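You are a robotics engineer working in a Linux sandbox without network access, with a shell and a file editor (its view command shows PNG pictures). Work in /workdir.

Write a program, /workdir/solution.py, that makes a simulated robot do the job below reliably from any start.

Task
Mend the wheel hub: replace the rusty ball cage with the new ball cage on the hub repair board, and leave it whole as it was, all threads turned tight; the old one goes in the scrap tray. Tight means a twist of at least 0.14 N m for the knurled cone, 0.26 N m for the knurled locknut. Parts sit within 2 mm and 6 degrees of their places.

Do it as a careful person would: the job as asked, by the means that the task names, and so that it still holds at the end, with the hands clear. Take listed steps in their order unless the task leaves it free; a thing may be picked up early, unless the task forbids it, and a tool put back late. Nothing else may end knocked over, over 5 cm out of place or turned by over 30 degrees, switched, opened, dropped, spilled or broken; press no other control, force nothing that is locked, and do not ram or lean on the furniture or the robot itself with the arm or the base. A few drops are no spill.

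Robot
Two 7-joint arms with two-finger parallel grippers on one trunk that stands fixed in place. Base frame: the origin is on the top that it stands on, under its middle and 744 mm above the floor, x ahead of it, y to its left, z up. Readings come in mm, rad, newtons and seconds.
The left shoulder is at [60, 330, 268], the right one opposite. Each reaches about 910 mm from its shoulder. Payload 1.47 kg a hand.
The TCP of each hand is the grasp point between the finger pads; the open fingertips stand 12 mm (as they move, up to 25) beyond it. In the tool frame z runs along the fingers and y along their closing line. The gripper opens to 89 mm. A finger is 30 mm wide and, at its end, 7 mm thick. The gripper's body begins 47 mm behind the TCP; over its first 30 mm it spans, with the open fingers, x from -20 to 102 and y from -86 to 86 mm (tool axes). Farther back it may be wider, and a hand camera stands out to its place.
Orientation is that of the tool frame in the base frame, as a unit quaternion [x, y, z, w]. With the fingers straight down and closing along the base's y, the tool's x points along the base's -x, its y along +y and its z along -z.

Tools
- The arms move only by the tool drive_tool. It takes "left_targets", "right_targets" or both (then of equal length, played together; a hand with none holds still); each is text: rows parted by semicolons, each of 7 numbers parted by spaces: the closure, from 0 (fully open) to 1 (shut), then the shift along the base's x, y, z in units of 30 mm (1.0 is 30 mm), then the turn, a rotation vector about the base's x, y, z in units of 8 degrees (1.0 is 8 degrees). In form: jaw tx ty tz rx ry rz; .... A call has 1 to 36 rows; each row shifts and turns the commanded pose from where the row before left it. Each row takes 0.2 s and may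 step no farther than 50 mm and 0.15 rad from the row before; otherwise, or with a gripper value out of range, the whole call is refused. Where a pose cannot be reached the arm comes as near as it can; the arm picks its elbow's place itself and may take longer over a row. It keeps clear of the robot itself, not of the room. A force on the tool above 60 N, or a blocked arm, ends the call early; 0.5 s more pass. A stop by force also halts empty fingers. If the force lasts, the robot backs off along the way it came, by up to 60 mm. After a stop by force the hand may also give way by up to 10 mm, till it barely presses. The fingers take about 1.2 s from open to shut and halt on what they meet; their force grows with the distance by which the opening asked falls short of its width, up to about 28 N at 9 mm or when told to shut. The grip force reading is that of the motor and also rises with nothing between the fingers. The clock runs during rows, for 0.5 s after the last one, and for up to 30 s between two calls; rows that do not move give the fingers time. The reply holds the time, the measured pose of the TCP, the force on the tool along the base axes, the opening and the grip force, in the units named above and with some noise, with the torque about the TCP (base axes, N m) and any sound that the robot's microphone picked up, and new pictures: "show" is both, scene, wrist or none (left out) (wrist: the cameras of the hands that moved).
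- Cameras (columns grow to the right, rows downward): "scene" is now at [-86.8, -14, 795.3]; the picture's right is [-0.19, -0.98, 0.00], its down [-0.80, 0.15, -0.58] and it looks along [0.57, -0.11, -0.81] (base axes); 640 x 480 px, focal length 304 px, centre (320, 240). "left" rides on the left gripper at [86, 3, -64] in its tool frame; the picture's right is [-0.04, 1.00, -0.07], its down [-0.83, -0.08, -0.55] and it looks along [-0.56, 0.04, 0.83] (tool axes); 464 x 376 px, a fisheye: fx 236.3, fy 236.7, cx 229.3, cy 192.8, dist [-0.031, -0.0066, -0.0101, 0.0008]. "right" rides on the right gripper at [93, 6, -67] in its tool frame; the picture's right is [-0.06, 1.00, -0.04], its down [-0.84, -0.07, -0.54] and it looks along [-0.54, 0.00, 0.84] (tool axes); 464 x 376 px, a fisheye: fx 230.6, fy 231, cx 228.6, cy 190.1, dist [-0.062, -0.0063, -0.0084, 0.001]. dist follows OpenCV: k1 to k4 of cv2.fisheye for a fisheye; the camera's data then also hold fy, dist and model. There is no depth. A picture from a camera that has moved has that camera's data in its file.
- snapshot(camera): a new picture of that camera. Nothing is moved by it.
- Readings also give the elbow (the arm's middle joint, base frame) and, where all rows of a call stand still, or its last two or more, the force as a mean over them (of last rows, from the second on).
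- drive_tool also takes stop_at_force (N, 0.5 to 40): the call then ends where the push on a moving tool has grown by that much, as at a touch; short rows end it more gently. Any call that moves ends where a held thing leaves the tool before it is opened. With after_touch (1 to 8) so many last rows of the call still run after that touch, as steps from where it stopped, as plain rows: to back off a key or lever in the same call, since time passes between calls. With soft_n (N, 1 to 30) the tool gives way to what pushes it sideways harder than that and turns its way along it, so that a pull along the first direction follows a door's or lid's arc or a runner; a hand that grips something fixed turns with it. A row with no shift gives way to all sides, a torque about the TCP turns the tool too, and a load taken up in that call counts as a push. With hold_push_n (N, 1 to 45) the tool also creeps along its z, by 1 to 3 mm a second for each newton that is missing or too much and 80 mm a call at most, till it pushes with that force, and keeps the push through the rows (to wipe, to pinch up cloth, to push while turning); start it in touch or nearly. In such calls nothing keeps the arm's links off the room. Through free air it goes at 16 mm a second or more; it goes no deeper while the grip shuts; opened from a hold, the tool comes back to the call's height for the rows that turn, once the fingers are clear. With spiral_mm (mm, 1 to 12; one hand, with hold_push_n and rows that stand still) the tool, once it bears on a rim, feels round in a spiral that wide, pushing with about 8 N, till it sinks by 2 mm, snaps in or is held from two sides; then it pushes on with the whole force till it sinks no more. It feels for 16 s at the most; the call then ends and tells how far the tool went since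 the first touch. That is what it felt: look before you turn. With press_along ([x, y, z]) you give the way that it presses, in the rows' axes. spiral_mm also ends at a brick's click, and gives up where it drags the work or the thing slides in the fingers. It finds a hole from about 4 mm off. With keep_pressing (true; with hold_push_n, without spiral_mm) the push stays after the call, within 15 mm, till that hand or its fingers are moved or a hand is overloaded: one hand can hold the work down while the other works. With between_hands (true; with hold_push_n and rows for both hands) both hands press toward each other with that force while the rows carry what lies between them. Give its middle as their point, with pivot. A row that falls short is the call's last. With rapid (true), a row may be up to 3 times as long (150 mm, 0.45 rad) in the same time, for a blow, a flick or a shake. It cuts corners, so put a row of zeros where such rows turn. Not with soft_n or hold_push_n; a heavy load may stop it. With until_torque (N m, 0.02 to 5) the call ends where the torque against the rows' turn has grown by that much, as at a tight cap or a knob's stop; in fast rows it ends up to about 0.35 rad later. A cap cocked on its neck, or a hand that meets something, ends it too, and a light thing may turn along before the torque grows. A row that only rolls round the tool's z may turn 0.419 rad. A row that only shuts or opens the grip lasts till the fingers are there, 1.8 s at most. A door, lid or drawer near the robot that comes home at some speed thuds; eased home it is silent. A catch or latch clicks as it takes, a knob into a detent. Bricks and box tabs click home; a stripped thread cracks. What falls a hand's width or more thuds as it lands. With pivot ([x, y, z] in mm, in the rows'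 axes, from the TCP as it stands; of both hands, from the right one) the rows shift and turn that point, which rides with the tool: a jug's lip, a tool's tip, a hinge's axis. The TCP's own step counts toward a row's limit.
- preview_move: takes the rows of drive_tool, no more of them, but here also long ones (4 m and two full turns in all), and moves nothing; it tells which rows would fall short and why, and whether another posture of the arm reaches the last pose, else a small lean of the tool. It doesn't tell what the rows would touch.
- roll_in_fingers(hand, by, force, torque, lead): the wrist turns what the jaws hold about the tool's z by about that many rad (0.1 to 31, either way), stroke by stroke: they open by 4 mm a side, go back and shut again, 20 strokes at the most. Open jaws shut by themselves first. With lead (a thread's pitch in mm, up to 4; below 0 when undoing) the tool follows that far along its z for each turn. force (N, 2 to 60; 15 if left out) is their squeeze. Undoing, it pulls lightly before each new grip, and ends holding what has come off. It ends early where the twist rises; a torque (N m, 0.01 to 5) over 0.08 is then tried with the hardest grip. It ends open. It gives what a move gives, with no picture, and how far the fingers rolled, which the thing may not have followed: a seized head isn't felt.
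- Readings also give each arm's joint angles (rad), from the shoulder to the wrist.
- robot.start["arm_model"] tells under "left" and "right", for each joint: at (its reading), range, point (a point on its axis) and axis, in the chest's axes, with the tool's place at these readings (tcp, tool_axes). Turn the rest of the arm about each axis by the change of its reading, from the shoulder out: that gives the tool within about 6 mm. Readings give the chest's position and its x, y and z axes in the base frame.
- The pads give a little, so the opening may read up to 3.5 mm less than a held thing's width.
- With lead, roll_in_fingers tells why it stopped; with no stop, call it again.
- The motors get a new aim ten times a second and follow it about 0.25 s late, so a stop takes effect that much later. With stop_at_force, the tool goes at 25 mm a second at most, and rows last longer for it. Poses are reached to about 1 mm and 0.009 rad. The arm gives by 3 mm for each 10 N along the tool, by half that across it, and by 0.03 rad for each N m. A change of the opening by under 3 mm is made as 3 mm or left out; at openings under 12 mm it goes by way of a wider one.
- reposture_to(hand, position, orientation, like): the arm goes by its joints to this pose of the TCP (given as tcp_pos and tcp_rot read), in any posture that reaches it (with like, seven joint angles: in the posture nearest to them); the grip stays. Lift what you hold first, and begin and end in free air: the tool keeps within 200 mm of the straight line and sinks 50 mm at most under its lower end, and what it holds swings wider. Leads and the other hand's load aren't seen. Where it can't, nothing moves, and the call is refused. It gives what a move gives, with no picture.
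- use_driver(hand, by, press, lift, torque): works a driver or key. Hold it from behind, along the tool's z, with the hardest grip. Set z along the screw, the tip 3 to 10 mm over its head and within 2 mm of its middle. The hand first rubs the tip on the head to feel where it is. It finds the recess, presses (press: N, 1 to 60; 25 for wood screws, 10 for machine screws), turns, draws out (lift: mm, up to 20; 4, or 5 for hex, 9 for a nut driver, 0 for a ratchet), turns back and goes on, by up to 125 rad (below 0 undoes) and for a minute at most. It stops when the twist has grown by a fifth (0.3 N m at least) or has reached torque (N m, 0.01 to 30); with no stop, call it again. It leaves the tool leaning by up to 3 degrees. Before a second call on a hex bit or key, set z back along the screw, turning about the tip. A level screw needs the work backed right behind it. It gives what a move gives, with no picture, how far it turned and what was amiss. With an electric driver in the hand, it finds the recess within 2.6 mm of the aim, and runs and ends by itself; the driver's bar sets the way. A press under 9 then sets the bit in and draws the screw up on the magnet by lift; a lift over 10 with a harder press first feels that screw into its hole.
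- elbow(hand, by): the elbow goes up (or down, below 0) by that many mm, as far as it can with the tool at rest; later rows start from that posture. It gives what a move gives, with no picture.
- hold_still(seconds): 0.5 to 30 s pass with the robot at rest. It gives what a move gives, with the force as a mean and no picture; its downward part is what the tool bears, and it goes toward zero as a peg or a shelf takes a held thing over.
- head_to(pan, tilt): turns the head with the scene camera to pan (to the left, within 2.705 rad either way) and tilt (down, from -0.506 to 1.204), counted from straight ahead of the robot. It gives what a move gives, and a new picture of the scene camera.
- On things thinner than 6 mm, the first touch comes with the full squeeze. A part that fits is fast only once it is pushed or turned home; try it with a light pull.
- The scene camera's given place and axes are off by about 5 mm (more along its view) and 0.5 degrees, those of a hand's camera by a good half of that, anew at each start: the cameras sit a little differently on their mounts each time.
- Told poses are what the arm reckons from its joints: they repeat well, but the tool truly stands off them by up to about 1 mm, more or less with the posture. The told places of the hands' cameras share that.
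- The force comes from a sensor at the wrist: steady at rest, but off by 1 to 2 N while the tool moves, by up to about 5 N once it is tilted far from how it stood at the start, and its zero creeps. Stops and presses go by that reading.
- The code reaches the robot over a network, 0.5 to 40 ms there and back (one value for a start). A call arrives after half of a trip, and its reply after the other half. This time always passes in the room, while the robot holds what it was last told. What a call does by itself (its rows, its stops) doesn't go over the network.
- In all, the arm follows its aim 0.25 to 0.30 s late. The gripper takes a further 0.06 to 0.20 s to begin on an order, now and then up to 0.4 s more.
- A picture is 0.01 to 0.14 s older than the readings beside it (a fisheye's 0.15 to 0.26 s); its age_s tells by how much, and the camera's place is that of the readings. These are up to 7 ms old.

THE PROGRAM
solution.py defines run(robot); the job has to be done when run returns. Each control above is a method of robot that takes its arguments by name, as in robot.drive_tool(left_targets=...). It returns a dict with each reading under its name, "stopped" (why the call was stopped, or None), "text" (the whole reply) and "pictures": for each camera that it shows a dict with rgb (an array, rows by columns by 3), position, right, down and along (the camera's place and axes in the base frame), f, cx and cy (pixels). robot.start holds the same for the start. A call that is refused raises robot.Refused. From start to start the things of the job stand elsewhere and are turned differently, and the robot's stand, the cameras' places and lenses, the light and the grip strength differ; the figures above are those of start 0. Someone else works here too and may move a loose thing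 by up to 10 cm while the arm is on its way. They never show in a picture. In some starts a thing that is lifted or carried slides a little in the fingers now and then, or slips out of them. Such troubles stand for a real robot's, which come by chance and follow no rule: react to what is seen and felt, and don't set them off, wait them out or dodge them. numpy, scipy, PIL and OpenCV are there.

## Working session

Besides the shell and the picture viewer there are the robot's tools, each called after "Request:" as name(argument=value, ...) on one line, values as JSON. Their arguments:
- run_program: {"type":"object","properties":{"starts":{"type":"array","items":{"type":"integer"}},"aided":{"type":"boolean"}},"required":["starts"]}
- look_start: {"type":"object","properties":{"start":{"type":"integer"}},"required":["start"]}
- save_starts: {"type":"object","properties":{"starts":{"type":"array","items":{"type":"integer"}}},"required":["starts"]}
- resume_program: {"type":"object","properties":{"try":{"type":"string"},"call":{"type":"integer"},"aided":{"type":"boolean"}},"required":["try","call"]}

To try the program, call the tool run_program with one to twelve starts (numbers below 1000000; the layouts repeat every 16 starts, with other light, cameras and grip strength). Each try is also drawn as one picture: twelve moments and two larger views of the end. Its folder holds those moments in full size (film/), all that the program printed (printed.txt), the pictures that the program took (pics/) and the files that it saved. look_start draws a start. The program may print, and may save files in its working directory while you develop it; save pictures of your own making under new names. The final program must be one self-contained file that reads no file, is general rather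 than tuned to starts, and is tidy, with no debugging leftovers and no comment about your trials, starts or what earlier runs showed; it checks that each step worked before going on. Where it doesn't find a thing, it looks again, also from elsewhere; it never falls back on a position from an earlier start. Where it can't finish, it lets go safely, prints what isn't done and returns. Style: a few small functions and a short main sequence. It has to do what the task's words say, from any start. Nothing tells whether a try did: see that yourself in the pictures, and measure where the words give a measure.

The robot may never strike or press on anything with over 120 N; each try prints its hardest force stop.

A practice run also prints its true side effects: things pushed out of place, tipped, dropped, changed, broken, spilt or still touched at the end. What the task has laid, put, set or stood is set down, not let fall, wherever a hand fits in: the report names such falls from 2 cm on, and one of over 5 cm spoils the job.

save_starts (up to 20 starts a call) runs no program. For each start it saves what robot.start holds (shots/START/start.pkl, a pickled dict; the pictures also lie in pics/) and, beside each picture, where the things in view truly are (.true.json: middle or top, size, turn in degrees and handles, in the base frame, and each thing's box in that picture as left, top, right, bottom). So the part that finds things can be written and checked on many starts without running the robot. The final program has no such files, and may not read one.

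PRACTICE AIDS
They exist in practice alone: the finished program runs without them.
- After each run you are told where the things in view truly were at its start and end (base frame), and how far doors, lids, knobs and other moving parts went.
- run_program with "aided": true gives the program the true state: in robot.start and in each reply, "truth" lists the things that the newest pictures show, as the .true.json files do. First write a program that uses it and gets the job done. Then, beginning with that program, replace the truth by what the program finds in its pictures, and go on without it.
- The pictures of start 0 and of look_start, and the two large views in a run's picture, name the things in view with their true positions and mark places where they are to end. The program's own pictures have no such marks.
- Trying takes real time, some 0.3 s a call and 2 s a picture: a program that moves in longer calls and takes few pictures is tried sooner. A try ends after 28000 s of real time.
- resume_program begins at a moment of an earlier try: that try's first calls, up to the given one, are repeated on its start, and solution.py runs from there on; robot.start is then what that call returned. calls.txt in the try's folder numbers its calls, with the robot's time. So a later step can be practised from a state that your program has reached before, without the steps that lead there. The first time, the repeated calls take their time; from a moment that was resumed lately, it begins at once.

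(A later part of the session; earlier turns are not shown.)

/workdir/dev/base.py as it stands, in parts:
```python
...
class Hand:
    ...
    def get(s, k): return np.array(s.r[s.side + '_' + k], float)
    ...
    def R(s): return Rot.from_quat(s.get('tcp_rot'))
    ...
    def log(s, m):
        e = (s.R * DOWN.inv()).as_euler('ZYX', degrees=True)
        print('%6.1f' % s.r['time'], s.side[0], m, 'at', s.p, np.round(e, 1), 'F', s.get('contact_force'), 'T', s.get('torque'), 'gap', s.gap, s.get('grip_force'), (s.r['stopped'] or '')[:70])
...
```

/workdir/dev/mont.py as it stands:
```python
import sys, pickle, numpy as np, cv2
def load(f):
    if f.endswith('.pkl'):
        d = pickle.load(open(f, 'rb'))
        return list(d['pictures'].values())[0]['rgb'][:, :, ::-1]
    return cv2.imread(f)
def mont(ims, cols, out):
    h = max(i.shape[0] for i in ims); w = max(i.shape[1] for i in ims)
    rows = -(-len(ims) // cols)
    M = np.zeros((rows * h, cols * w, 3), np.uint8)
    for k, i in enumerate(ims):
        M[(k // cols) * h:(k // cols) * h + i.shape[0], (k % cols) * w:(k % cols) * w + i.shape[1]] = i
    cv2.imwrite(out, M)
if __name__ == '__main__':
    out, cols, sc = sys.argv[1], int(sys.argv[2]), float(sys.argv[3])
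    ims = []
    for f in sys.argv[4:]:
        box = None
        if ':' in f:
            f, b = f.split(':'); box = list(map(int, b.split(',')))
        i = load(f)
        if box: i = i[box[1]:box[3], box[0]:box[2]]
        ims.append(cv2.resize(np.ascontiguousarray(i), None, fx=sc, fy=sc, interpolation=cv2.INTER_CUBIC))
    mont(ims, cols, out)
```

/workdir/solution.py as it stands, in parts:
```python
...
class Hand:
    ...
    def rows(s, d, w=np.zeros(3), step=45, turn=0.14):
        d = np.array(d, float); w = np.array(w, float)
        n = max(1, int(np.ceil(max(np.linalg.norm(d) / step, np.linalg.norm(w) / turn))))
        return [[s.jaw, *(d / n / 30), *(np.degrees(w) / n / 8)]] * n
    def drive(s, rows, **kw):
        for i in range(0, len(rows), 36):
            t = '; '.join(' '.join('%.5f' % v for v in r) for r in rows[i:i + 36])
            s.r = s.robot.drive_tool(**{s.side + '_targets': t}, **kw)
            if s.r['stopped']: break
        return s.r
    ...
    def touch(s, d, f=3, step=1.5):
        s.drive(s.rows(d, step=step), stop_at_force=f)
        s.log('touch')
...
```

```bash
cd /workdir; ls runs; cat runs/*_start1/printed.txt | sed 's/  */ /g' | cut -c1-150;  grep '^\[' runs/*_start13/printed.txt
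```

```text
002_start0
003_start0
004_start1
004_start10
004_start12
004_start13
004_start15
004_start2
004_start3
004_start4
004_start5
004_start6
004_start7
004_start8
 1.2 l go [386.5 -63.6 430. ] at [386.1 -63.2 429.4] [-0.1 -0. -0.1] F [-0.1 -0.1 -0.2] T [ 0. -0.01 0. ] gap 88.8 0.0 
 3.7 l go [380. 200. 450.] at [380.8 198.6 449.7] [0. 0. 0.] F [ 0.3 -0.1 -0.1] T [0.01 0.04 0. ] gap 88.8 0.1 
 6.8 r go [ 319. -147. 280.] at [ 318.5 -146.5 279.7] [89.9 15. -0.1] F [ 0.4 0. -0.5] T [-0.02 0.05 -0.01] gap 88.8 0.1 
 8.1 r go [ 419. -147. 280.] at [ 419.6 -148. 280. ] [90. 15. 0.2] F [ 0.3 0.3 -0.6] T [-0.07 0.04 -0.01] gap 88.8 0.0 
 9.4 r go [ 320. -238. 196.] at [ 319.8 -237.3 195.3] [90.2 -0.2 -0.4] F [ 0. 0.1 -0.4] T [-0.02 0.02 0. ] gap 88.8 0.0 
[-0.34 -0.81 0.6 2.7 0.46 1.19 1.49]
 12.4 r go [ 320. -238. 196.] at [ 320. -238.8 197.1] [179.8 0.3 0.5] F [ 0. -0.3 0. ] T [0.03 0. 0. ] gap 88.8 0.0 
[ 0.03 -0.7 0.28 2.71 0.19 1.11 0.17]
 15.3 r go [ 320. -238. 196.] at [ 320.2 -237.1 196.3] [-89.5 0. 0. ] F [ 0. 0. -0.2] T [-0.01 0. 0. ] gap 88.8 0.0 
[ 0.38 -0.67 -0.03 2.71 -0.02 1.1 -1.22]
 18.3 r go [ 320. -238. 241.] at [ 319.7 -239.1 241.3] [179.7 0.2 -0.1] F [ 0. 0. -0.3] T [ 0. 0. -0.01] gap 88.8 0.0 
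 20.0 r go [ 508. -258. 222.] at [ 508.3 -257.8 221. ] [179.8 -0.3 -0.1] F [ 0. 0.1 -0.4] T [-0.02 0. 0. ] gap 88.8 0.0 
 21.3 r go [ 508. -258. 82.] at [ 507.4 -257.8 81.3] [-179.7 -0.1 -0. ] F [ 0. 0.2 -0.4] T [-0.02 0.01 0.01] gap 88.8 0.1 
 23.0 r go [ 450. -200. 260.] at [ 450.4 -199.6 260.6] [179.7 0.5 -0. ] F [ 0.3 0. -0.3] T [-0.01 0.04 -0.01] gap 88.8 0.1 
step [0, 0, 0] (0, 0, 0) 1 err [0.1 0.1 0.1] [-0. -0.46 -0.34]
step [0, 0, 0] (0, 0, 0) 1 err [0.1 0.1 0. ] [-0. -0.46 -0.34]
step [0.25, 0, 0] (0, 0, 0) 1 err [-0.15 0.1 0. ] [-0. -0.46 -0.34]
step [0.25, 0, 0] (0, 0, 0) 1 err [-0.4 0.1 0. ] [-0. -0.46 -0.34]
step [0.25, 0, 0] (0, 0, 0) 1 err [ 0.25 -0.4 0. ] [-0. -0.46 -0.34]
step [0.25, 0, 0] (0, 0, 0) 1 err [ 0. -0.3 0. ] [-0. -0.46 -0.34]
step [0.25, 0, 0] (0, 0, 0) 1 err [-0.25 -0.3 0. ] [-0. -0.46 -0.34]
step [0.25, 0, 0] (0, 0, 0) 1 err [-0.5 -0.3 0. ] [-0. -0.46 -0.34]
step [0.25, 0, 0] (0, 0, 0) 1 err [-0.75 -0.3 0. ] [-0. -0.46 -0.34]
step [0.25, 0, 0] (0, 0, 0) 1 err [ 0. -0.6 -0.1] [-0. -0.46 -0.34]
step [-0.25, 0, 0] (0, 0, 0) 1 err [ 0.25 -0.5 0. ] [-0. -0.46 -0.34]
step [-0.25, 0, 0] (0, 0, 0) 1 err [-0.5 -0.4 0.1] [-0. -0.46 -0.34]
step [-0.25, 0, 0] (0, 0, 0) 1 err [-0.15 -0.4 0. ] [-0. -0.46 -0.34]
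step [-0.25, 0, 0] (0, 0, 0) 1 err [ 0.1 -0.4 0. ] [-0. -0.46 -0.34]
step [-0.25, 0, 0] (0, 0, 0) 1 err [ 0.35 -0.4 0. ] [-0. -0.46 -0.34]
step [-0.25, 0, 0] (0, 0, 0) 1 err [ 0.6 -0.4 0. ] [-0. -0.46 -0.34]
step [-0.25, 0, 0] (0, 0, 0) 1 err [-0.35 -0.3 -0.2 ] [-0. -0.46 -0.34]
step [-0.25, 0, 0] (0, 0, 0) 1 err [ 0. -0.3 -0.2] [-0. -0.46 -0.34]
step [0, 0, 0] [0.15, 0, 0] 1 err [ 0. -0.3 -0.2] [-0.15 -0.46 -0.34]
step [0, 0, 0] [0.15, 0, 0] 1 err [ 0. -0.3 -0.2] [-0.3 -0.46 -0.34]
step [0, 0, 0] [0.15, 0, 0] 1 err [ 0. -0.3 -0.2] [-0.45 -0.46 -0.34]
step [0, 0, 0] [0.15, 0, 0] 1 err [ 0.2 -0.5 -0.2] [-0.03 -0. -0.34]
step [0, 0, 0] [0.15, 0, 0] 1 err [ 0.1 -0.4 -0.2] [-0.18 -0. -0.34]
step [0, 0, 0] [0.15, 0, 0] 1 err [ 0.1 -0.4 -0.2] [-0.33 -0. -0.34]
step [0, 0, 0] [-0.9, 0, 0] 1 err [-0.1 -0.3 -0.3] [-0. -0.34 -0.23]
step [0.25, 0, 6] (0, 0, 0) 1 err [-0.35 -0.2 -0.4 ] [-0. -0.46 -0.34]
step [0.25, 0, -6] (0, 0, 0) 1 err [-0.3 0.1 -0.1] [-0. -0.34 -0.23]
step [0.25, 0, 6] (0, 0, 0) 1 err [ 0.05 -0.7 0. ] [-0. -0.34 -0.23]
step [0.25, 0, -6] (0, 0, 0) 1 err [-0.2 -0.7 -0.4] [-0. -0.34 -0.23]
step [0.25, 0, 6] (0, 0, 0) 1 err [-0.35 -0.6 0.3 ] [-0. -0.46 -0.23]
step [0.25, 0, -6] (0, 0, 0) 1 err [-0.5 -0.6 0.1] [-0. -0.34 -0.23]
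step [0, 0.25, -6] (0, 0, 0) 3 err [-0.3 -0.85 -0.3 ] [-0. -0.34 -0.34]
step [0, 0.25, -6] (0, 0, 0) 3 err [ 0. -0.5 -0.2] [-0. -0.34 -0.23]
step [0, 0.25, -6] (0, 0, 0) 3 err [-0.3 -0.85 -0. ] [-0. -0.34 -0.23]
step [0, 0.25, -6] (0, 0, 0) 3 err [-0.4 -0.1 -0. ] [-0. -0.34 -0.23]
step [0, 0.25, -6] (0, 0, 0) 3 err [ 0. -0.45 0.1 ] [-0. -0.23 -0.23]
step [0, 0.25, -6] (0, 0, 0) 3 err [-0.1 -0.4 -0. ] [-0. -0.23 -0.23]
step [0, 0, -0.3] (0, 0, 0) 1 err [-0.3 -0.3 0.2] [-0. -0.34 -0.34]
step [0, 0, -0.3] (0, 0, 0) 1 err [-0.2 -0.3 0.6] [-0. -0.34 -0.34]
step [0, 0, -0.3] (0, 0, 0) 1 err [-0.2 -0.2 -0.4] [-0. -0.34 -0.34]
step [0, 0, -0.3] (0, 0, 0) 1 err [-0.2 -0.2 0. ] [-0. -0.34 -0.34]
step [0, 0, -0.3] (0, 0, 0) 1 err [-0.2 -0.2 0.3] [-0. -0.34 -0.34]
step [0, 0, -0.3] (0, 0, 0) 1 err [-0.2 -0.2 0.6] [-0. -0.34 -0.34]
step [5, 5, 5] [2, 2, 2] 1 err [-0.4 -0.3 -0.3] [-0.05 -0.17 0.06]
step [-5.2, -5.2, -5.2] [-2, -2, -2] 1 err [-0.1 -0.8 -0.1] [ 0.11 -0.34 0. ]
step [5, 5, 5] [2, 2, 2] 1 err [ 0.2 -0.5 -0.1] [-0.17 -0.05 -0.28]
step [-5.2, -5.2, -5.2] [-2, -2, -2] 1 err [-0.5 -0.2 0.1] [ 0.11 -0.23 -0.34]
step [5, 5, 5] [2, 2, 2] 1 err [-0.7 -0.1 -0.4] [-0.28 -0.05 -0.28]
step [-5.2, -5.2, -5.2] [-2, -2, -2] 1 err [-0.4 -0.4 -0.4] [-0.23 -0.23 0.23]
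step [5, 5, 5] [2, 2, 2] 1 err [ 0.1 -0.5 0.5] [ 0.18 -0.17 -0.05]
step [-5.2, -5.2, -5.2] [-2, -2, -2] 1 err [ 0. -0.3 0.1] [ 0.11 -0.23 0. ]
step [0, 0, 0] (0, 0, 0) 5 err [-0.1 -0.5 0.1] [ 0.11 -0.23 0. ]
 65.6 r go [ 420. -230. 300.] at [ 419.9 -229.4 298.8] [179.9 0. 0.2] F [-0.1 -0.4 -0.6] T [0.04 0. 0. ] gap 88.8 0.0 
 69.6 l go [420. -60. 420.] at [418.7 -50. 421.9] [-86.5 -48.9 -1.2] F [-0.4 -0.3 -0.1] T [ 0.02 -0.05 0.05] gap 88.8 0.2 
[ 2.55 -2.02 -0.69  2.32 -1.3   2.56 -3.06]
[ 2.56 -2.02 -0.68  2.32 -1.3   2.56 -3.07]
[ 2.55 -2.02 -0.68  2.32 -1.3   2.55 -3.06]
```

```bash
cd /workdir; python3 dev/mont.py /tmp/a.png 6 2.2 $(for s in 1 2 3 4 5 6 7 8 10 12 15; do echo runs/004_start$s/h180.pkl:160,100,300,300; done);  python3 dev/mont.py /tmp/b.png 3 1.2 $(for s in 2 4 8 10 15; do echo runs/004_start$s/ov1.pkl; done) runs/004_start1/gripper.pkl
```

```text
(no output)
```

View /tmp/a.png

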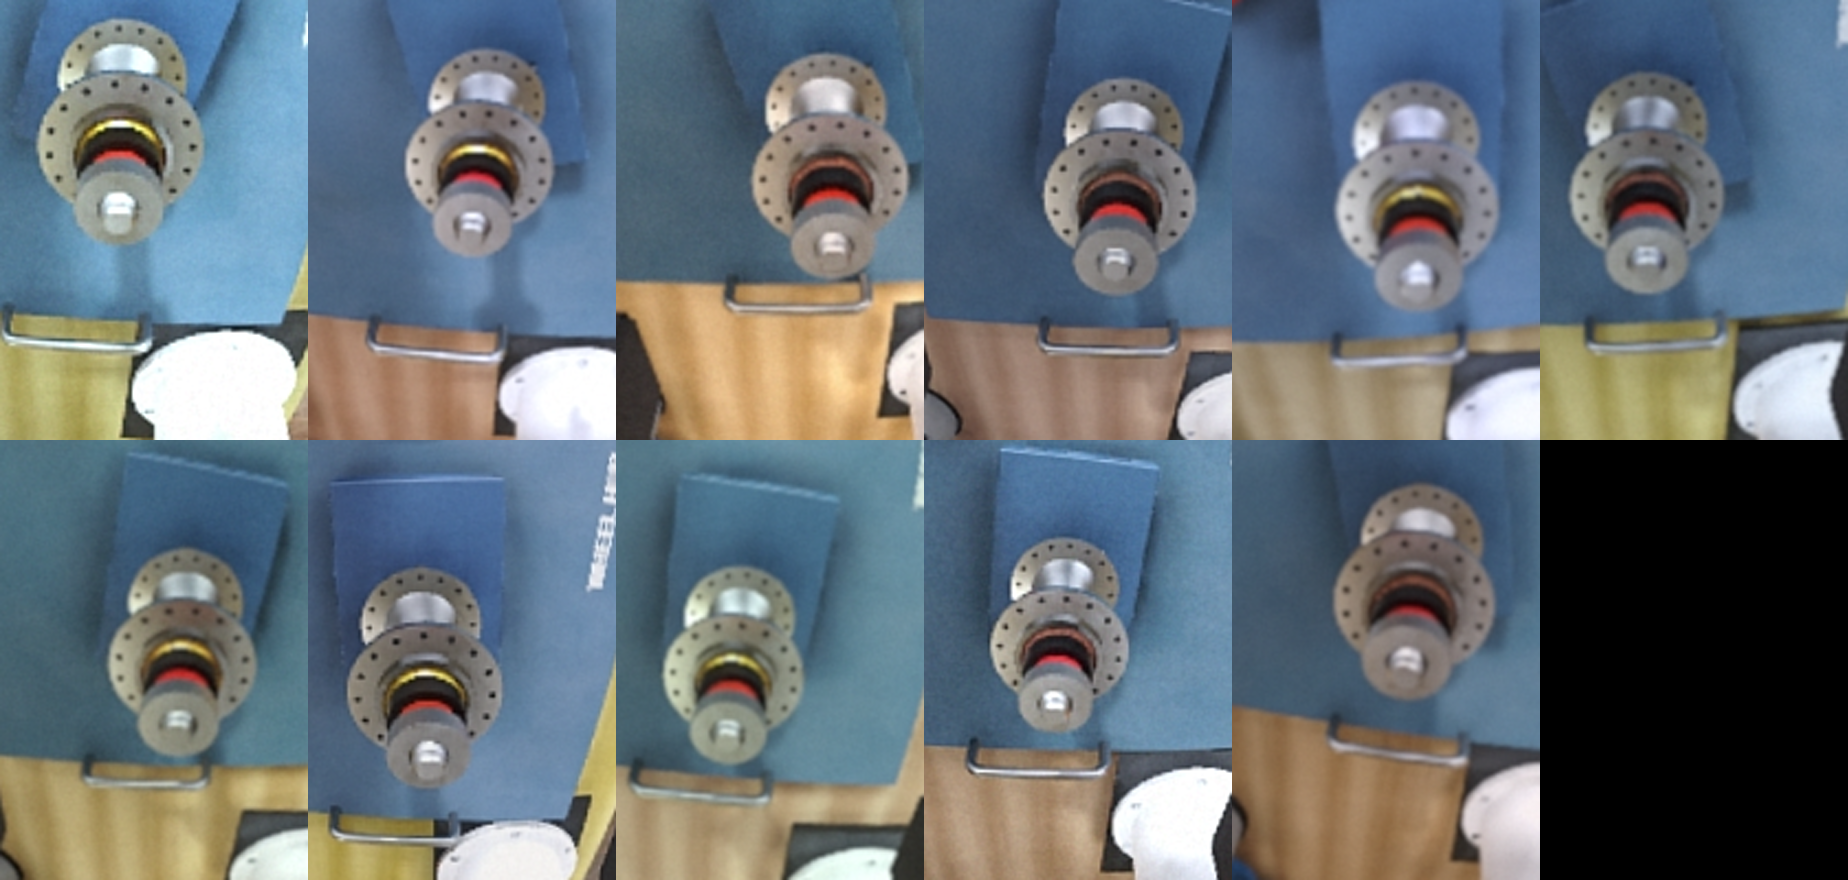

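View /tmp/b.png

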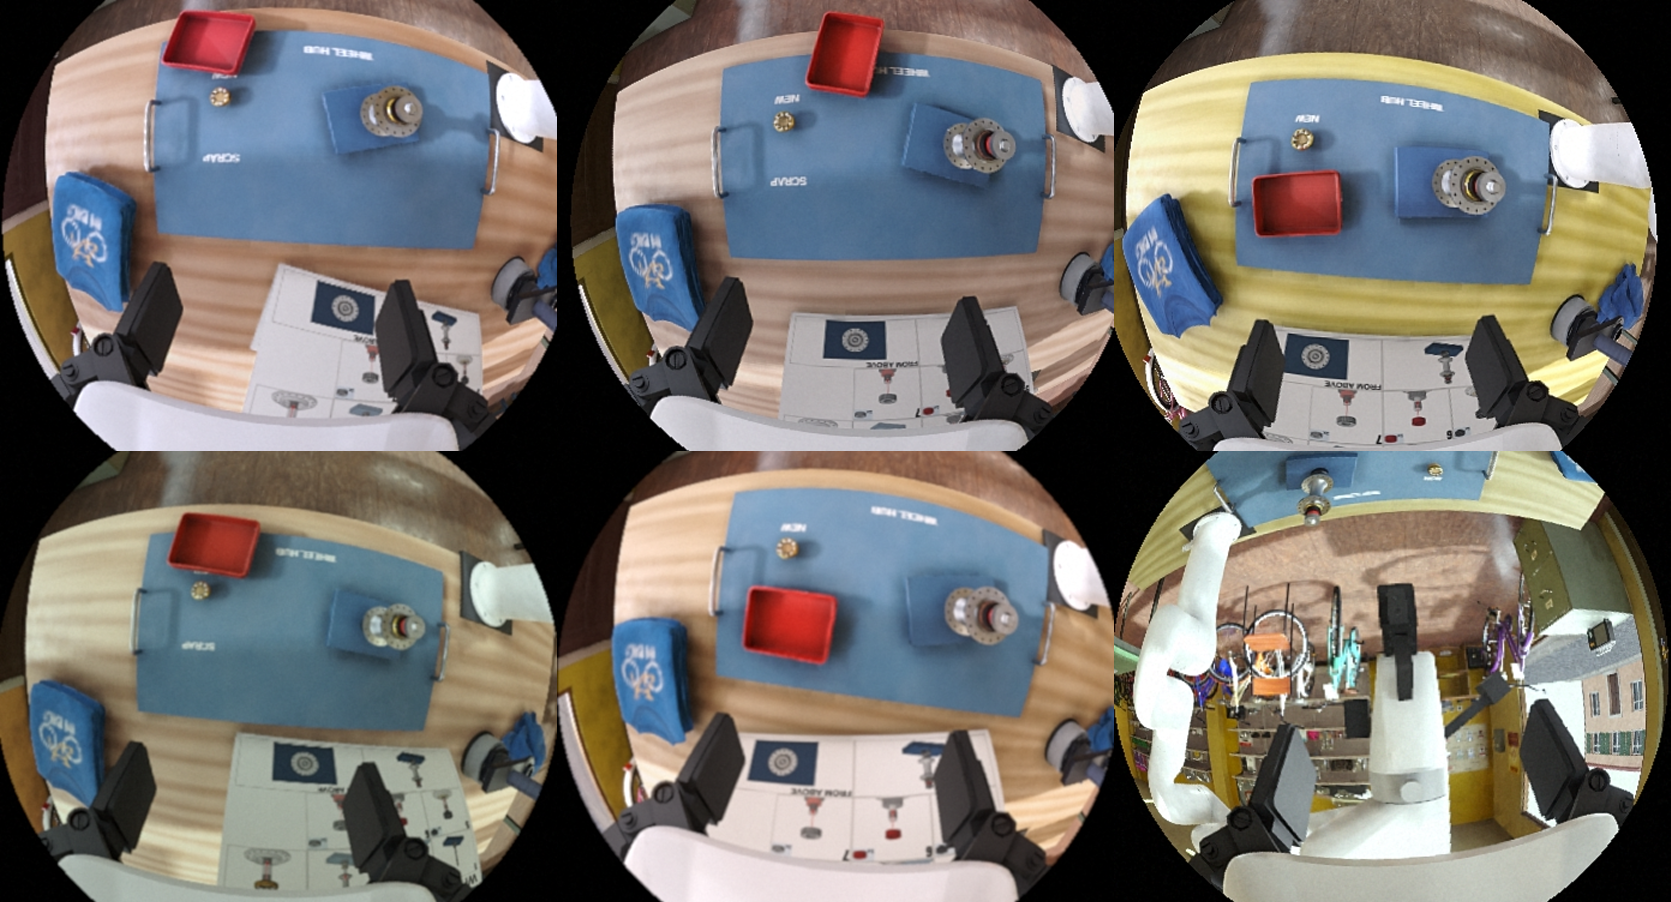

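```bash
cd /workdir; cat > dev/cam.py <<'EOF'
import numpy as np, cv2, pickle, json, glob
from scipy.spatial.transform import Rotation as Rot
np.set_printoptions(suppress=True, precision=2, linewidth=200)
def project(pic, P):
    P = np.asarray(P, float)
    q = (P - pic['position']) @ np.array([pic['right'], pic['down'], pic['along']]).T
    if pic.get('model') == 'fisheye':
        r = np.hypot(q[..., 0], q[..., 1]) + 1e-9
        t = np.arctan2(r, q[..., 2]); k = pic['dist']
        s = t * (1 + k[0] * t**2 + k[1] * t**4 + k[2] * t**6 + k[3] * t**8) / r
    else: s = 1 / q[..., 2]
    return np.stack([pic['cx'] + pic['f'] * s * q[..., 0], pic['cy'] + pic.get('fy', pic['f']) * s * q[..., 1]], -1)
def sample(pic, P):
    uv = project(pic, P).astype(np.float32)
    return cv2.remap(pic['rgb'], uv[..., 0], uv[..., 1], cv2.INTER_CUBIC)
def load(f):
    d = pickle.load(open(f, 'rb')); return list(d['pictures'].values())[0], d
EOF
python3 -c "
import sys; sys.path.insert(0,'dev')
from cam import *
p,d=load('runs/004_start1/gripper.pkl')
s=d['state']; R=Rot.from_quat(s['right_tcp_rot']); t=np.array(s['right_tcp_pos'])
x,z=np.meshgrid(np.arange(-100,130,.25),np.arange(-180,40,.25))
P=t+np.stack([x,0*x,z],-1)@R.as_matrix().T
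print(R.inv().apply(p['position']-t))
im=sample(p,P)[:,:,::-1].copy()
for a in range(-100,130,20): cv2.line(im,((a+100)*4,0),((a+100)*4,2000),(0,255,0),1); cv2.putText(im,str(a),((a+100)*4,20),0,.5,(0,0,255),2)
for a in range(-180,40,20): cv2.line(im,(0,(a+180)*4),(2000,(a+180)*4),(0,255,0),1); cv2.putText(im,str(a),(0,(a+180)*4),0,.5,(0,0,255),2)
cv2.imwrite('/tmp/a.png',im)
"
```

```text
[  -6.08 -285.48 -102.42]
```

View /tmp/a.png

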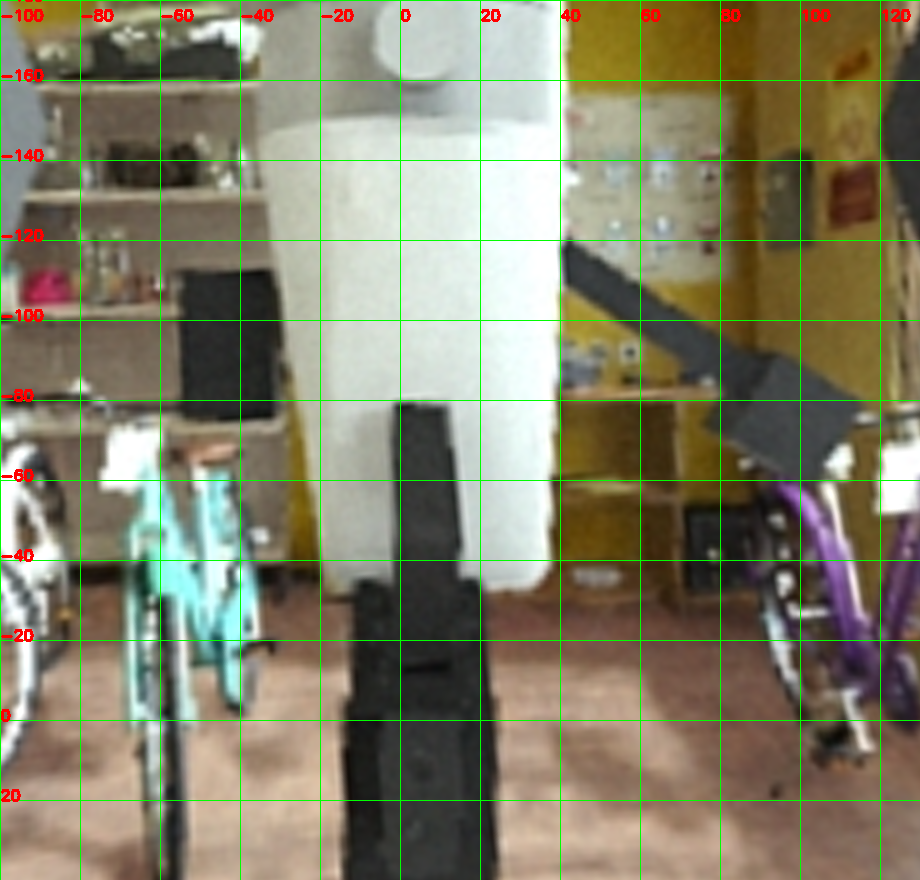

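```bash
cd /workdir; cat > dev/geo.py <<'EOF'
import sys; sys.path.insert(0,'dev')
from cam import *
D={}
for s in range(16):
    T={}
    for c in ['scene','left','right']:
        for t in json.load(open(f'shots/{s}/pics/000_{c}.true.json'))['things']:
            n=t['name']
            if 'cage' in n: n='new' if t['centre'][2]<40 else 'upper' if t['centre'][2]>90 else 'lower'
            T[n]=t
    st=T['axle stand']; k=(st['size'][2]+st['foot_top_z'][1]-st['foot_top_z'][0])/2/152
    z0=(st['foot_top_z'][0]+st['centre'][2]-76*k+st['foot_top_z'][1]-152*k)/3
    for n,t in T.items():
        if n in('new','upper','lower','hub shell','knurled cone','axle spacer','knurled locknut','axle stand'):
            if n.startswith('knurled') and t['yaw']!=st['yaw']: continue
            D.setdefault(n,[]).append([t['size'][0]/k,t['size'][2]/k,(t['foot_top_z'][0]-z0)/k,(t['centre'][2]-z0)/k,(t['foot_top_z'][1]-z0)/k, t['foot_top_z'][0]-z0])
for n,v in D.items(): print(n,len(v),np.mean(v,0),np.std(v,0))
EOF
python3 dev/geo.py
cat > dev/holes.py <<'EOF'
import sys; sys.path.insert(0,'dev')
from cam import *
from scipy.optimize import least_squares
from scipy.ndimage import map_coordinates
import time
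def ring(c, r, phase, n=16):
    a = phase + np.arange(n) * 2*np.pi/n
    return np.asarray(c) + np.stack([r*np.cos(a), r*np.sin(a), 0*a], -1)
def dots(pic):
    g = np.log(pic['rgb'].astype(np.float32).mean(2) + 10)
    g = cv2.GaussianBlur(g,(0,0),1.2)
    xx=cv2.Sobel(g,-1,2,0,ksize=1); yy=cv2.Sobel(g,-1,0,2,ksize=1); xy=cv2.Sobel(g,-1,1,1,ksize=3)/4
    return np.maximum(0,(xx+yy)/2-np.hypot((xx-yy)/2,xy))
def at(im, uv):
    return map_coordinates(im,[uv[...,1],uv[...,0]],order=1)
def search(pic, c, span, radii):
    D=dots(pic); st=0.5; n=int((span+28)/st)
    g=np.arange(-n,n+1)*st; X,Y=np.meshgrid(g,g)
    flat=np.sqrt(at(D,project(pic,c+np.stack([X,Y,0*X],-1))))
    m=int(span/st); best=(-1,)
    for r in radii:
        for ph in np.arange(16)*np.pi/8/16:
            o=np.rint(ring([0,0,0],r,ph)[:,:2]/st).astype(int)+n
            S=sum(flat[j-m:j+m+1,i-m:i+m+1] for i,j in o)
            j,i=np.unravel_index(S.argmax(),S.shape)
            if S[j,i]>best[0]: best=(S[j,i],c+[(i-m)*st,(j-m)*st,0],r,ph)
    uv=project(pic,ring(*best[1:])); out=[]
    for u,v in np.rint(uv).astype(int):
        w=D[v-1:v+2,u-1:u+2]; j,i=np.unravel_index(w.argmax(),w.shape); u+=i-1; v+=j-1
        w=D[v-2:v+3,u-2:u+3]; pk=w[2,2]
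        w=np.maximum(0,w-0.35*pk)+1e-9
        out.append([u+(w.sum(0)@np.arange(-2,3))/w.sum(), v+(w.sum(1)@np.arange(-2,3))/w.sum(),pk])
    out=np.array(out); ok=(out[:,2]>0.4*np.sort(out[:,2])[-4])&(np.linalg.norm(out[:,:2]-uv,axis=1)<1.2)
    return best,out[ok,:2]
def fixed(pic,c):
    A=np.array([pic['right'],pic['down'],pic['along']])
    B=Rot.from_rotvec(c[3:6]).as_matrix()@A
    k=1+c[6] if len(c)>6 else 1
    return dict(pic,position=pic['position']+c[:3]@A,right=B[0],down=B[1],along=B[2],f=pic['f']*k,fy=pic['fy']*k)
if __name__=='__main__':
  for s in [1,2,3,4,5,6,7,8,10,12,15]:
    V=[load(f'runs/004_start{s}/{n}.pkl') for n in ('h90','h180','h270','hh')]
    st=[t for t in V[0][1]['truth'] if t['name']=='axle stand'][0]; k=(st['size'][2]+st['foot_top_z'][1]-st['foot_top_z'][0])/2/152
    z0=(st['foot_top_z'][0]+st['centre'][2]-76*k+st['foot_top_z'][1]-152*k)/3
    obs=[]
    for p,d in V:
        b,uv=search(p,np.array([*st['centre'][:2],z0+112*k]),8,np.arange(20,26,.4))
        b2,uv2=search(p,np.array([*st['centre'][:2],z0+57*k]),8,np.arange(20,26,.4))
        obs.append((p,b,uv,b2,uv2))
    def res(x,prior=1):
        r=[]
        for p,b,uv,b2,uv2 in obs:
            q=fixed(p,x[7:])
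            for z,ph,u in((x[2],x[4],uv),(x[5],x[6],uv2)):
                m=project(q,ring([x[0],x[1],z],x[3],ph)); e=u[:,None]-m[None]
                r.append(e[np.arange(len(u)),np.linalg.norm(e,axis=2).argmin(1)].ravel())
        r=np.concatenate(r)
        return np.r_[r/0.2,x[7:10]/3,x[10:13]/0.007,x[13]/.01] if prior else r
    x0=np.r_[st['centre'][:2],z0+112*k,obs[1][1][2],obs[1][1][3],z0+57*k,obs[1][3][3],np.zeros(7)]
    f=least_squares(res,x0,loss='soft_l1',x_scale=[1,1,1,1,.05,1,.05,1,1,1,.01,.01,.01,.01]); x=f.x
    e=res(x,0)
    print(s,'k %.3f'%k,'dxy',x[:2]-st['centre'][:2],'h',np.array([x[2]-z0,x[5]-z0,x[2]-x[5],x[3]])/k,'ph',(np.degrees(x[[4,6]])-st['yaw']+5)%22.5-5,'cam',x[7:10],np.degrees(x[10:13]),'%.3f'%x[13],'rms %.2f'%(1.48*np.median(abs(e))),[(len(o[2]),len(o[4])) for o in obs])
EOF
python3 dev/holes.py
```

```text
new 16 [25.96  7.19 10.07 13.6  17.06  9.96] [0.29 0.3  0.64 0.64 0.73 0.52]
hub shell 16 [ 52.31  72.36  47.24  83.29 119.47  46.84] [0.29 0.31 0.31 0.37 0.35 2.27]
upper 12 [ 25.95   7.21 114.54 118.05 121.41 114.01] [0.28 0.32 0.32 0.29 0.34 6.17]
axle spacer 8 [ 18.03   8.07 130.73 134.59 138.79 131.48] [0.24 0.36 0.35 0.43 0.35 6.47]
knurled cone 11 [ 25.07  14.12 116.37 123.43 130.59 116.86] [0.35 0.2  0.38 0.25 0.21 5.91]
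axle stand 16 [120.64 151.9   -0.04  75.98 152.06  -0.04] [0.4  0.26 0.15 0.18 0.17 0.15]
knurled locknut 8 [ 24.14   8.21 138.61 142.4  146.57 137.07] [0.41 0.36 0.39 0.29 0.29 7.21]
1 k 0.934 dxy [1.6 0.2] h [ 15.51 -45.38  60.89  22.89] ph [ 0.17 -0.02] cam [ -2.02 -47.79  78.35] [-0.85 -0.86  0.12] 0.004 rms 0.27 [(13, 9), (12, 10), (13, 9), (12, 8)]
2 k 0.934 dxy [0.37 0.64] h [123.27  65.66  57.61  22.09] ph [1.4  1.93] cam [ 0.11  1.71 -1.11] [ 0.01 -0.3   0.38] -0.008 rms 0.20 [(13, 9), (13, 9), (13, 9), (13, 9)]
3 k 1.000 dxy [-0.15 -0.2 ] h [98.42 40.48 57.94 22.3 ] ph [-0.13 -0.  ] cam [ -1.98 -12.61  23.68] [ 0.01  0.01 -0.03] -0.012 rms 0.19 [(12, 10), (12, 11), (12, 11), (12, 9)]
4 k 1.007 dxy [-0.39 -0.3 ] h [102.67  44.07  58.6   22.53] ph [-0.08  0.12] cam [-1.5  -4.34 15.44] [0.04 0.22 0.04] -0.001 rms 0.23 [(12, 9), (12, 9), (12, 9), (13, 7)]
5 k 0.984 dxy [-0.28 -1.01] h [ 11.04 -49.6   60.64  22.85] ph [-0.02 -0.24] cam [  5.07 -46.99  96.9 ] [-0.16 -0.28 -0.23] -0.021 rms 0.22 [(13, 9), (12, 8), (13, 10), (12, 10)]
6 k 0.967 dxy [-0.3   0.77] h [124.38  66.32  58.06  22.26] ph [-0.19  0.38] cam [ 0.65  4.54 -1.29] [ 0.02 -0.06  0.21] -0.011 rms 0.22 [(13, 9), (12, 9), (12, 9), (13, 9)]
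7 k 1.053 dxy [-1.85 -0.19] h [128.58  70.68  57.9   22.57] ph [-1.81 -2.21] cam [ -4.28   7.64 -10.53] [ 0.03 -0.15 -1.4 ] -0.027 rms 0.57 [(12, 9), (12, 9), (12, 9), (12, 8)]
8 k 1.062 dxy [-0.8  -0.33] h [49.54 -7.93 57.46 22.1 ] ph [0.67 0.65] cam [ -7.8  -30.07  64.84] [-0.01 -0.48  0.02] -0.000 rms 0.29 [(13, 9), (13, 9), (13, 9), (13, 10)]
10 k 0.934 dxy [-0.09  0.55] h [-10.02 -69.15  59.13  22.72] ph [0.39 0.31] cam [ -4.7  -49.98 105.31] [-0.15 -0.73  0.26] -0.022 rms 0.40 [(12, 8), (13, 9), (13, 10), (13, 9)]
12 k 0.934 dxy [ 0.58 -0.55] h [122.92  66.32  56.59  22.23] ph [0.3  0.47] cam [-0.56  2.22  0.31] [ 0.58 -0.44  0.22] -0.018 rms 0.25 [(13, 9), (13, 10), (13, 9), (13, 9)]
15 k 1.066 dxy [0.42 0.24] h [115.53  58.58  56.95  21.7 ] ph [0.66 0.82] cam [-0.34  2.6   5.87] [-0.43 -0.42  0.32] -0.001 rms 0.16 [(12, 8), (12, 8), (12, 9), (12, 9)]
```

```bash
cd /workdir; cat > dev/holes2.py <<'EOF'
import sys; sys.path.insert(0,'dev')
from holes import *
FP=float(sys.argv[1]); O=[]
for s in [1,2,3,4,5,6,7,8,10,12,15]:
    V=[load(f'runs/004_start{s}/{n}.pkl') for n in ('h90','h180','h270','hh')]
    st=[t for t in V[0][1]['truth'] if t['name']=='axle stand'][0]; k=(st['size'][2]+st['foot_top_z'][1]-st['foot_top_z'][0])/2/152
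    z0=(st['foot_top_z'][0]+st['centre'][2]-76*k+st['foot_top_z'][1]-152*k)/3
    obs=[]
    for p,d in V:
        b,uv=search(p,np.array([*st['centre'][:2],z0+113.8*k]),8,np.arange(20,26,.4))
        b2,uv2=search(p,np.array([*st['centre'][:2],z0+55.8*k]),8,np.arange(20,26,.4))
        obs.append((p,b,uv,b2,uv2))
    def res(x,prior=1):
        r=[]
        for p,b,uv,b2,uv2 in obs:
            q=fixed(p,x[7:])
            for z,rad,u,bb in((x[2],x[3],uv,b),(x[5],x[6],uv2,b2)):
                ph=np.radians(st['yaw']); ph=ph+(bb[3]-ph+np.pi/16)%(np.pi/8)-np.pi/16
                idx=np.linalg.norm(u[:,None]-project(p,ring(bb[1],bb[2],ph))[None],axis=2).argmin(1)
                r.append(u-project(q,ring([x[0],x[1],z],rad,x[4]))[idx])
        if prior==2: return np.array([np.median(a,0) for a in r])
        r=np.concatenate(r).ravel()
        return np.r_[r/0.2/np.sqrt(1+abs(r)/0.3),x[7:10]/2,x[10:13]/0.005,x[13]/FP] if prior else r
    x0=np.r_[st['centre'][:2],z0+113.8*k,22.4*k,np.radians(st['yaw']),z0+55.8*k,22.4*k,np.zeros(7)]
    f=least_squares(res,x0,method='lm'); x=f.x
    e=res(x,0); h=np.array([x[2]-z0,x[5]-z0,x[2]-x[5],x[3],x[6]])/k; O.append(h)
    print(s,'dxy',x[:2]-st['centre'][:2],'h',h,'cam',x[7:10],np.degrees(x[10:13]),'%.3f'%x[13],'rms %.2f'%(1.48*np.median(abs(e))),'maxoff %.2f'%abs(res(x,2)).max())
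print(np.mean(O,0),np.std(O,0))
EOF
python3 dev/holes2.py 0.02;python3 dev/holes2.py 0.0001 | tail -1
```

```text
1 dxy [1.17 0.2 ] h [106.14  45.    61.15  22.95  22.98] cam [-1.72 -1.54  5.32] [-0.87 -0.52 -0.41] 0.012 rms 0.40 maxoff 1.18
2 dxy [0.39 0.64] h [121.18  63.44  57.74  22.18  22.11] cam [ 0.5   0.62 -0.31] [ 0.04 -0.2   0.06] -0.006 rms 0.19 maxoff 0.30
3 dxy [-0.22 -0.32] h [121.19  63.25  57.94  22.52  22.27] cam [-2.77 -0.57  1.64] [ 0.17 -0.06 -0.15] -0.003 rms 0.19 maxoff 0.32
4 dxy [-0.44 -0.29] h [114.59  55.88  58.72  22.73  22.62] cam [-2.06  1.02  2.1 ] [0.16 0.2  0.02] 0.006 rms 0.22 maxoff 0.37
5 dxy [-0.77 -0.67] h [109.36  49.13  60.23  23.22  22.97] cam [-0.88 -3.15  3.95] [ 0.17 -0.39 -0.34] 0.008 rms 0.47 maxoff 1.00
6 dxy [-0.3   0.78] h [120.83  62.75  58.08  22.37  22.28] cam [0.49 2.29 0.48] [ 0.17 -0.05  0.08] -0.009 rms 0.26 maxoff 0.52
7 dxy [-1.82 -0.15] h [116.43  58.6   57.83  22.67  22.49] cam [-4.02  1.57 -0.35] [ 0.2  -0.39 -0.45] -0.022 rms 0.68 maxoff 1.62
8 dxy [-0.55 -0.25] h [111.79  53.28  58.5   22.57  22.5 ] cam [-3.73 -0.3   1.96] [ 0.08 -0.3  -0.26] 0.001 rms 0.39 maxoff 0.62
10 dxy [-0.3   0.21] h [107.26  50.04  57.22  22.42  22.05] cam [-2.3  -1.05  2.14] [-0.02 -0.44 -0.1 ] 0.022 rms 0.51 maxoff 0.93
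12 dxy [ 0.57 -0.55] h [119.03  62.36  56.67  22.28  21.99] cam [0.03 0.62 0.17] [ 0.49 -0.26 -0.01] 0.001 rms 0.25 maxoff 0.48
15 dxy [0.41 0.23] h [116.85  59.81  57.04  22.03  21.92] cam [-0.07  2.71  2.34] [-0.15 -0.22  0.02] -0.002 rms 0.18 maxoff 0.32
[114.97  56.68  58.28  22.54  22.38] [5.33 6.19 1.28 0.33 0.35]
[115.12  56.85  58.27  22.54  22.38] [4.29 5.2  1.29 0.35 0.38]
```

```bash
cd /workdir; df -h . | tail -1; cat > dev/arm.py <<'EOF'
import numpy as np
import cv2
from scipy.spatial.transform import Rotation as Rot

UP = np.array([0.0, 0.0, 1.0])
STROKE = 89.0

def facing(yaw, lean=0.0):
    return Rot.from_euler('ZY', [yaw, -lean], degrees=True) * Rot.from_quat([0, 1, 0, 0])

def reach(gap):
    return np.sqrt(55.0 ** 2 - ((gap - 17) / 2) ** 2) - 30.1

class Arm:
    def __init__(self, robot, side):
        self.robot, self.side, self.reply = robot, side, robot.start
        self.sync()
    def read(self, name): return np.array(self.reply[self.side + '_' + name], float)
    pos = property(lambda self: self.read('tcp_pos'))
    rot = property(lambda self: Rot.from_quat(self.read('tcp_rot')))
    gap = property(lambda self: float(self.read('finger_gap')))
    def sync(self):
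        self.aim, self.aim_rot = self.pos, self.rot
        self.opening = 0.0 if self.read('grip_force') > 8 else min(self.gap, STROKE)
    def call(self, name, **args):
        self.reply = getattr(self.robot, name)(hand=self.side, **args)
        self.sync()
        return self.reply['stopped']
    def play(self, rows, **options):
        for i in range(0, len(rows), 36):
            text = '; '.join(' '.join('%.5f' % v for v in (1 - self.opening / STROKE, *r)) for r in rows[i:i + 36])
            self.reply = self.robot.drive_tool(**{self.side + '_targets': text}, **options)
            if self.reply['stopped']:
                break
        return self.reply['stopped']
    def move(self, pos, rot=None, gap=None, step=40.0, rest=0, **options):
        rot = self.aim_rot if rot is None else rot
        self.opening = self.opening if gap is None else gap
        shift, turn = pos - self.aim, (rot * self.aim_rot.inv()).as_rotvec()
        n = int(max(np.linalg.norm(shift) / step, np.linalg.norm(turn) / 0.145)) + 1
        stopped = self.play([np.r_[shift / 30, np.degrees(turn) / 8] / n] * n + [np.zeros(6)] * rest, **options)
        if stopped or np.linalg.norm(self.pos - pos) > 6:
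            self.aim, self.aim_rot = self.pos, self.rot
        else:
            self.aim = pos + 0.4 * (self.pos - pos)
            self.aim_rot = Rot.from_rotvec(0.4 * (self.rot * rot.inv()).as_rotvec()) * rot
        return stopped
    def jaws(self, gap):
        self.opening = gap
        self.play([np.zeros(6)] * 3)
    def lower(self, pos, rot, force=3.0, step=1.5):
        return self.move(pos, rot, step=step, stop_at_force=force)
    def look(self):
        return self.robot.snapshot(camera=self.side)['pictures'][self.side]
EOF
cat > dev/wrap.py <<'EOF'


# ---- practice logging ----
import pickle as _pk, traceback as _tb, builtins as _bi
np.set_printoptions(suppress=True, precision=2, linewidth=250)
_inner = run
_log = open('log.txt', 'w')
_state = {'n': 0, 'seen': set(), 'last': {}, 'k': 0}
def note(*a):
    _bi.print('#', *a, file=_log, flush=True)
def print(*a):
    note('PRINT', *a); _bi.print(*a)
class _Spy:
    def __init__(s, r): s._r = r; s.start = r.start; s.Refused = r.Refused
    def __getattr__(s, name):
        f = getattr(s._r, name)
        def g(**kw):
            fr = [x.name for x in _tb.extract_stack()[:-1] if x.filename.endswith('solution.py') or x.filename == _tb.extract_stack()[-1].filename]
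            who = '>'.join(x for x in fr if x not in ('run', 'play', 'call', '<listcomp>', '<module>'))[-44:]
            try: r = f(**kw)
            except s._r.Refused as e:
                note('REFUSED', who, name, str(e)[:200]); raise
            _state['n'] += 1; n = _state['n']
            opts = {k: (round(v, 2) if isinstance(v, float) else v) for k, v in kw.items() if not k.endswith('targets') and k not in ('hand', 'position', 'orientation', 'like', 'camera')}
            if 'time' in r:
                _state['last'] = {k: v for k, v in r.items() if k not in ('pictures', 'truth', 'text')}
                h = 'left' if 'left_targets' in kw or kw.get('hand') == 'left' else 'right'
                e = (Rot.from_quat(r[h + '_tcp_rot']) * Rot.from_quat([0, 1, 0, 0])).as_euler('ZYX', degrees=True)
                ex = [l for l in r['text'].split('\n') if not l.startswith(('left', 'right', 'chest', 'head', 'time'))]
                ex = ' | '.join(ex).replace('the force on the tool changed by as much as was asked; the commanded pose now lies on the row\'s line, as far along as the tool got', 'TOUCH').replace('stopped: stopped in ', '').replace(' (right hand)', '')
                fm = lambda v: ','.join('%g' % x for x in v)
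                _bi.print(n, '%.0fs' % r['time'], who, *([name] if name != 'drive_tool' else []), *(['LEFT'] if h == 'left' else []), fm(r[h + '_tcp_pos']), 'R' + fm(np.round(e, 1)), 'F' + fm(r[h + '_contact_force']), 'T%g' % r[h + '_torque'][2], 'g%g/%g' % (r[h + '_finger_gap'], r[h + '_grip_force']), ' '.join('%s=%s' % kv for kv in opts.items()).replace('stop_at_force', 'saf'), ex, file=_log, flush=True)
            for cam, p in (r.get('pictures') or {}).items():
                q = dict(p); q['rgb'] = cv2.imencode('.png', p['rgb'])[1]
                _pk.dump({'pic': q, 'state': _state['last'], 'truth': r.get('truth'), 'who': who}, open('p%03d_%s.pkl' % (n, cam), 'wb'))
                _bi.print(n, 'PIC', cam, who, file=_log, flush=True)
            for t in r.get('truth') or []:
                if any(w in t['name'] for w in ('cage', 'shell', 'knurled', 'axle', 'tray')) and 'centre' in t:
                    key = (t['name'], tuple(t['centre']), t.get('yaw'), t.get('tilt'))
                    if key not in _state['seen']:
                        _state['seen'].add(key); _bi.print('    TRUE', t['name'], *['%g' % v for v in t['centre']], 'yaw', t.get('yaw'), 'tilt', t.get('tilt'), file=_log, flush=True)
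            if r.get('truth'): _state['truth'] = r['truth']
            return r
        return g
def run(robot):
    try: _inner(_Spy(robot))
    except Exception:
        print(_tb.format_exc()[-900:])
EOF
cat >> dev/cam.py <<'EOF'
def pic(run, n, cam='right'):
    d = pickle.load(open(glob.glob(f'/workdir/runs/{run}/p{n:03d}_{cam}.pkl')[0], 'rb'))
    p = d['pic']; p['rgb'] = cv2.imdecode(p['rgb'], 1); p['state'] = d['state']; p['truth'] = d['truth']; p['who'] = d['who']
    return p
EOF
python3 - <<'EOF'
s=open('/workdir/dev/mont.py').read()
s=s.replace("        return list(d","        if 'pic' in d: return cv2.imdecode(d['pic']['rgb'], 1)[:, :, ::-1]\n        return list(d")
open('/workdir/dev/mont.py','w').write(s)
EOF
cat > dev/exp.py <<'EOF'

def run(robot):
    T = {}
    for t in robot.start['truth']:
        T.setdefault(t['name'], []).append(t)
    st = T['axle stand'][0]
    k = st['size'][2] / 152
    hub = np.array([*st['centre'][:2], st['foot_top_z'][0]])
    L, A = Arm(robot, 'left'), Arm(robot, 'right')
    L.move(np.r_[L.pos[:2], 430]); L.move(np.array([380, 200, 450.]))
    W = facing(180)
    A.call('reposture_to', position=[400, -330, 340], orientation=list(W.as_quat()), like=[0, -0.5, 0, 2.1, 0, 1.5, 0])
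    for yaw in (90, 180, 270):
        A.move(hub + (152 * k + 35) * UP, facing(yaw), rest=3); A.look()
    A.move(hub + (152 * k + 90) * UP, W, rest=3); A.look()
    spots = [hub + [x, 120, 0] for x in (60, 0, -60, -130)]
    A.move(spots[0] + 220 * UP, W, gap=0); A.move(spots[0] + 35 * UP, W); A.lower(spots[0] + 15 * UP, W)
    z0 = A.pos[2] - reach(0)
    A.move(spots[0] + 220 * UP, W); A.move(hub + (152 * k + 35) * UP, W); A.lower(hub + (152 * k + 15) * UP, W)
    k = (A.pos[2] - reach(0) - z0) / 152; hub[2] = z0
    note('z0, k', z0, k)
    high = 152 * k + 45
    A.move(hub + high * UP, W)
    parts = [('nut', 24, 138.6, 141), ('spacer', 18, 130.6, 132.3), ('cone', 25, 116.5, 123.5), ('cage', 26, 114.5, 119.6), ('shell', 52, 47.2, 106)]
    for i, (name, d, foot, tip) in enumerate(parts):
        note(name)
        g = (tip * k + reach(d * k)) * UP
        A.jaws(d * k + (4 if name == 'cage' else 9))
        A.move(hub + high * UP, W, rest=3); A.look()
        A.move(hub + g + 5 * UP, W, step=15)
        A.lower(hub + g - (3 if name == 'cage' else 0) * UP, W)
        if name in ('nut', 'cone'):
            for j in range(6):
                why = A.call('roll_in_fingers', by=-31, lead=-k, force=60, torque=0.6)
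                A.look()
                if why and 'held' in why: break
        else:
            A.jaws(0); A.look()
        top = (152 - foot) * k + 15
        A.move(hub + g + top * UP, None, step=4, stop_at_force=10)
        A.move(hub + g + top * UP, None, rest=3); A.look()
        y = (A.rot * facing(0).inv()).as_euler('ZYX', degrees=True)[0]
        q7 = A.read('joint angles')[6]
        A.move(A.aim, Rot.from_euler('z', q7 / 2) * A.aim_rot)
        A.move(hub + g + (top - 10) * UP, W, rest=3); A.look()
        if name == 'cage':
            A.lower(hub + g - 3 * UP, W, step=2.5); A.look(); A.jaws(d * k + 6); A.move(hub + high * UP, W)
            continue
        s = spots[min(i, 3)].copy(); s[2] = z0
        A.move(s + g + (top + 5) * UP, W, rest=3); A.look()
        A.move(s + g + (30 - foot * k) * UP, W, rest=3); A.look()
        A.move(s + g + (6 - foot * k) * UP, W)
        A.lower(s + g - (4 + foot * k) * UP, W)
        A.jaws(d * k + 14); A.look()
        A.move(A.aim + 30 * UP, W, gap=70, rest=3); A.look()
        A.move(s + high * UP, W)
    A.move(hub + high * UP, W, rest=3); A.look()
    A.move(hub + [30, 0, 150], facing(180, 0), rest=3); A.look()
    A.move(hub + [40, 0, 110], facing(180, 15), rest=3); A.look()
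    A.move(hub + [30, 0, 75], facing(180, 28), rest=3); A.look()
    note(A.read('joint angles'))
EOF
cat dev/arm.py dev/exp.py dev/wrap.py > solution.py
```

```text
/dev/vda        252G  1.6G   80G   2% /
```

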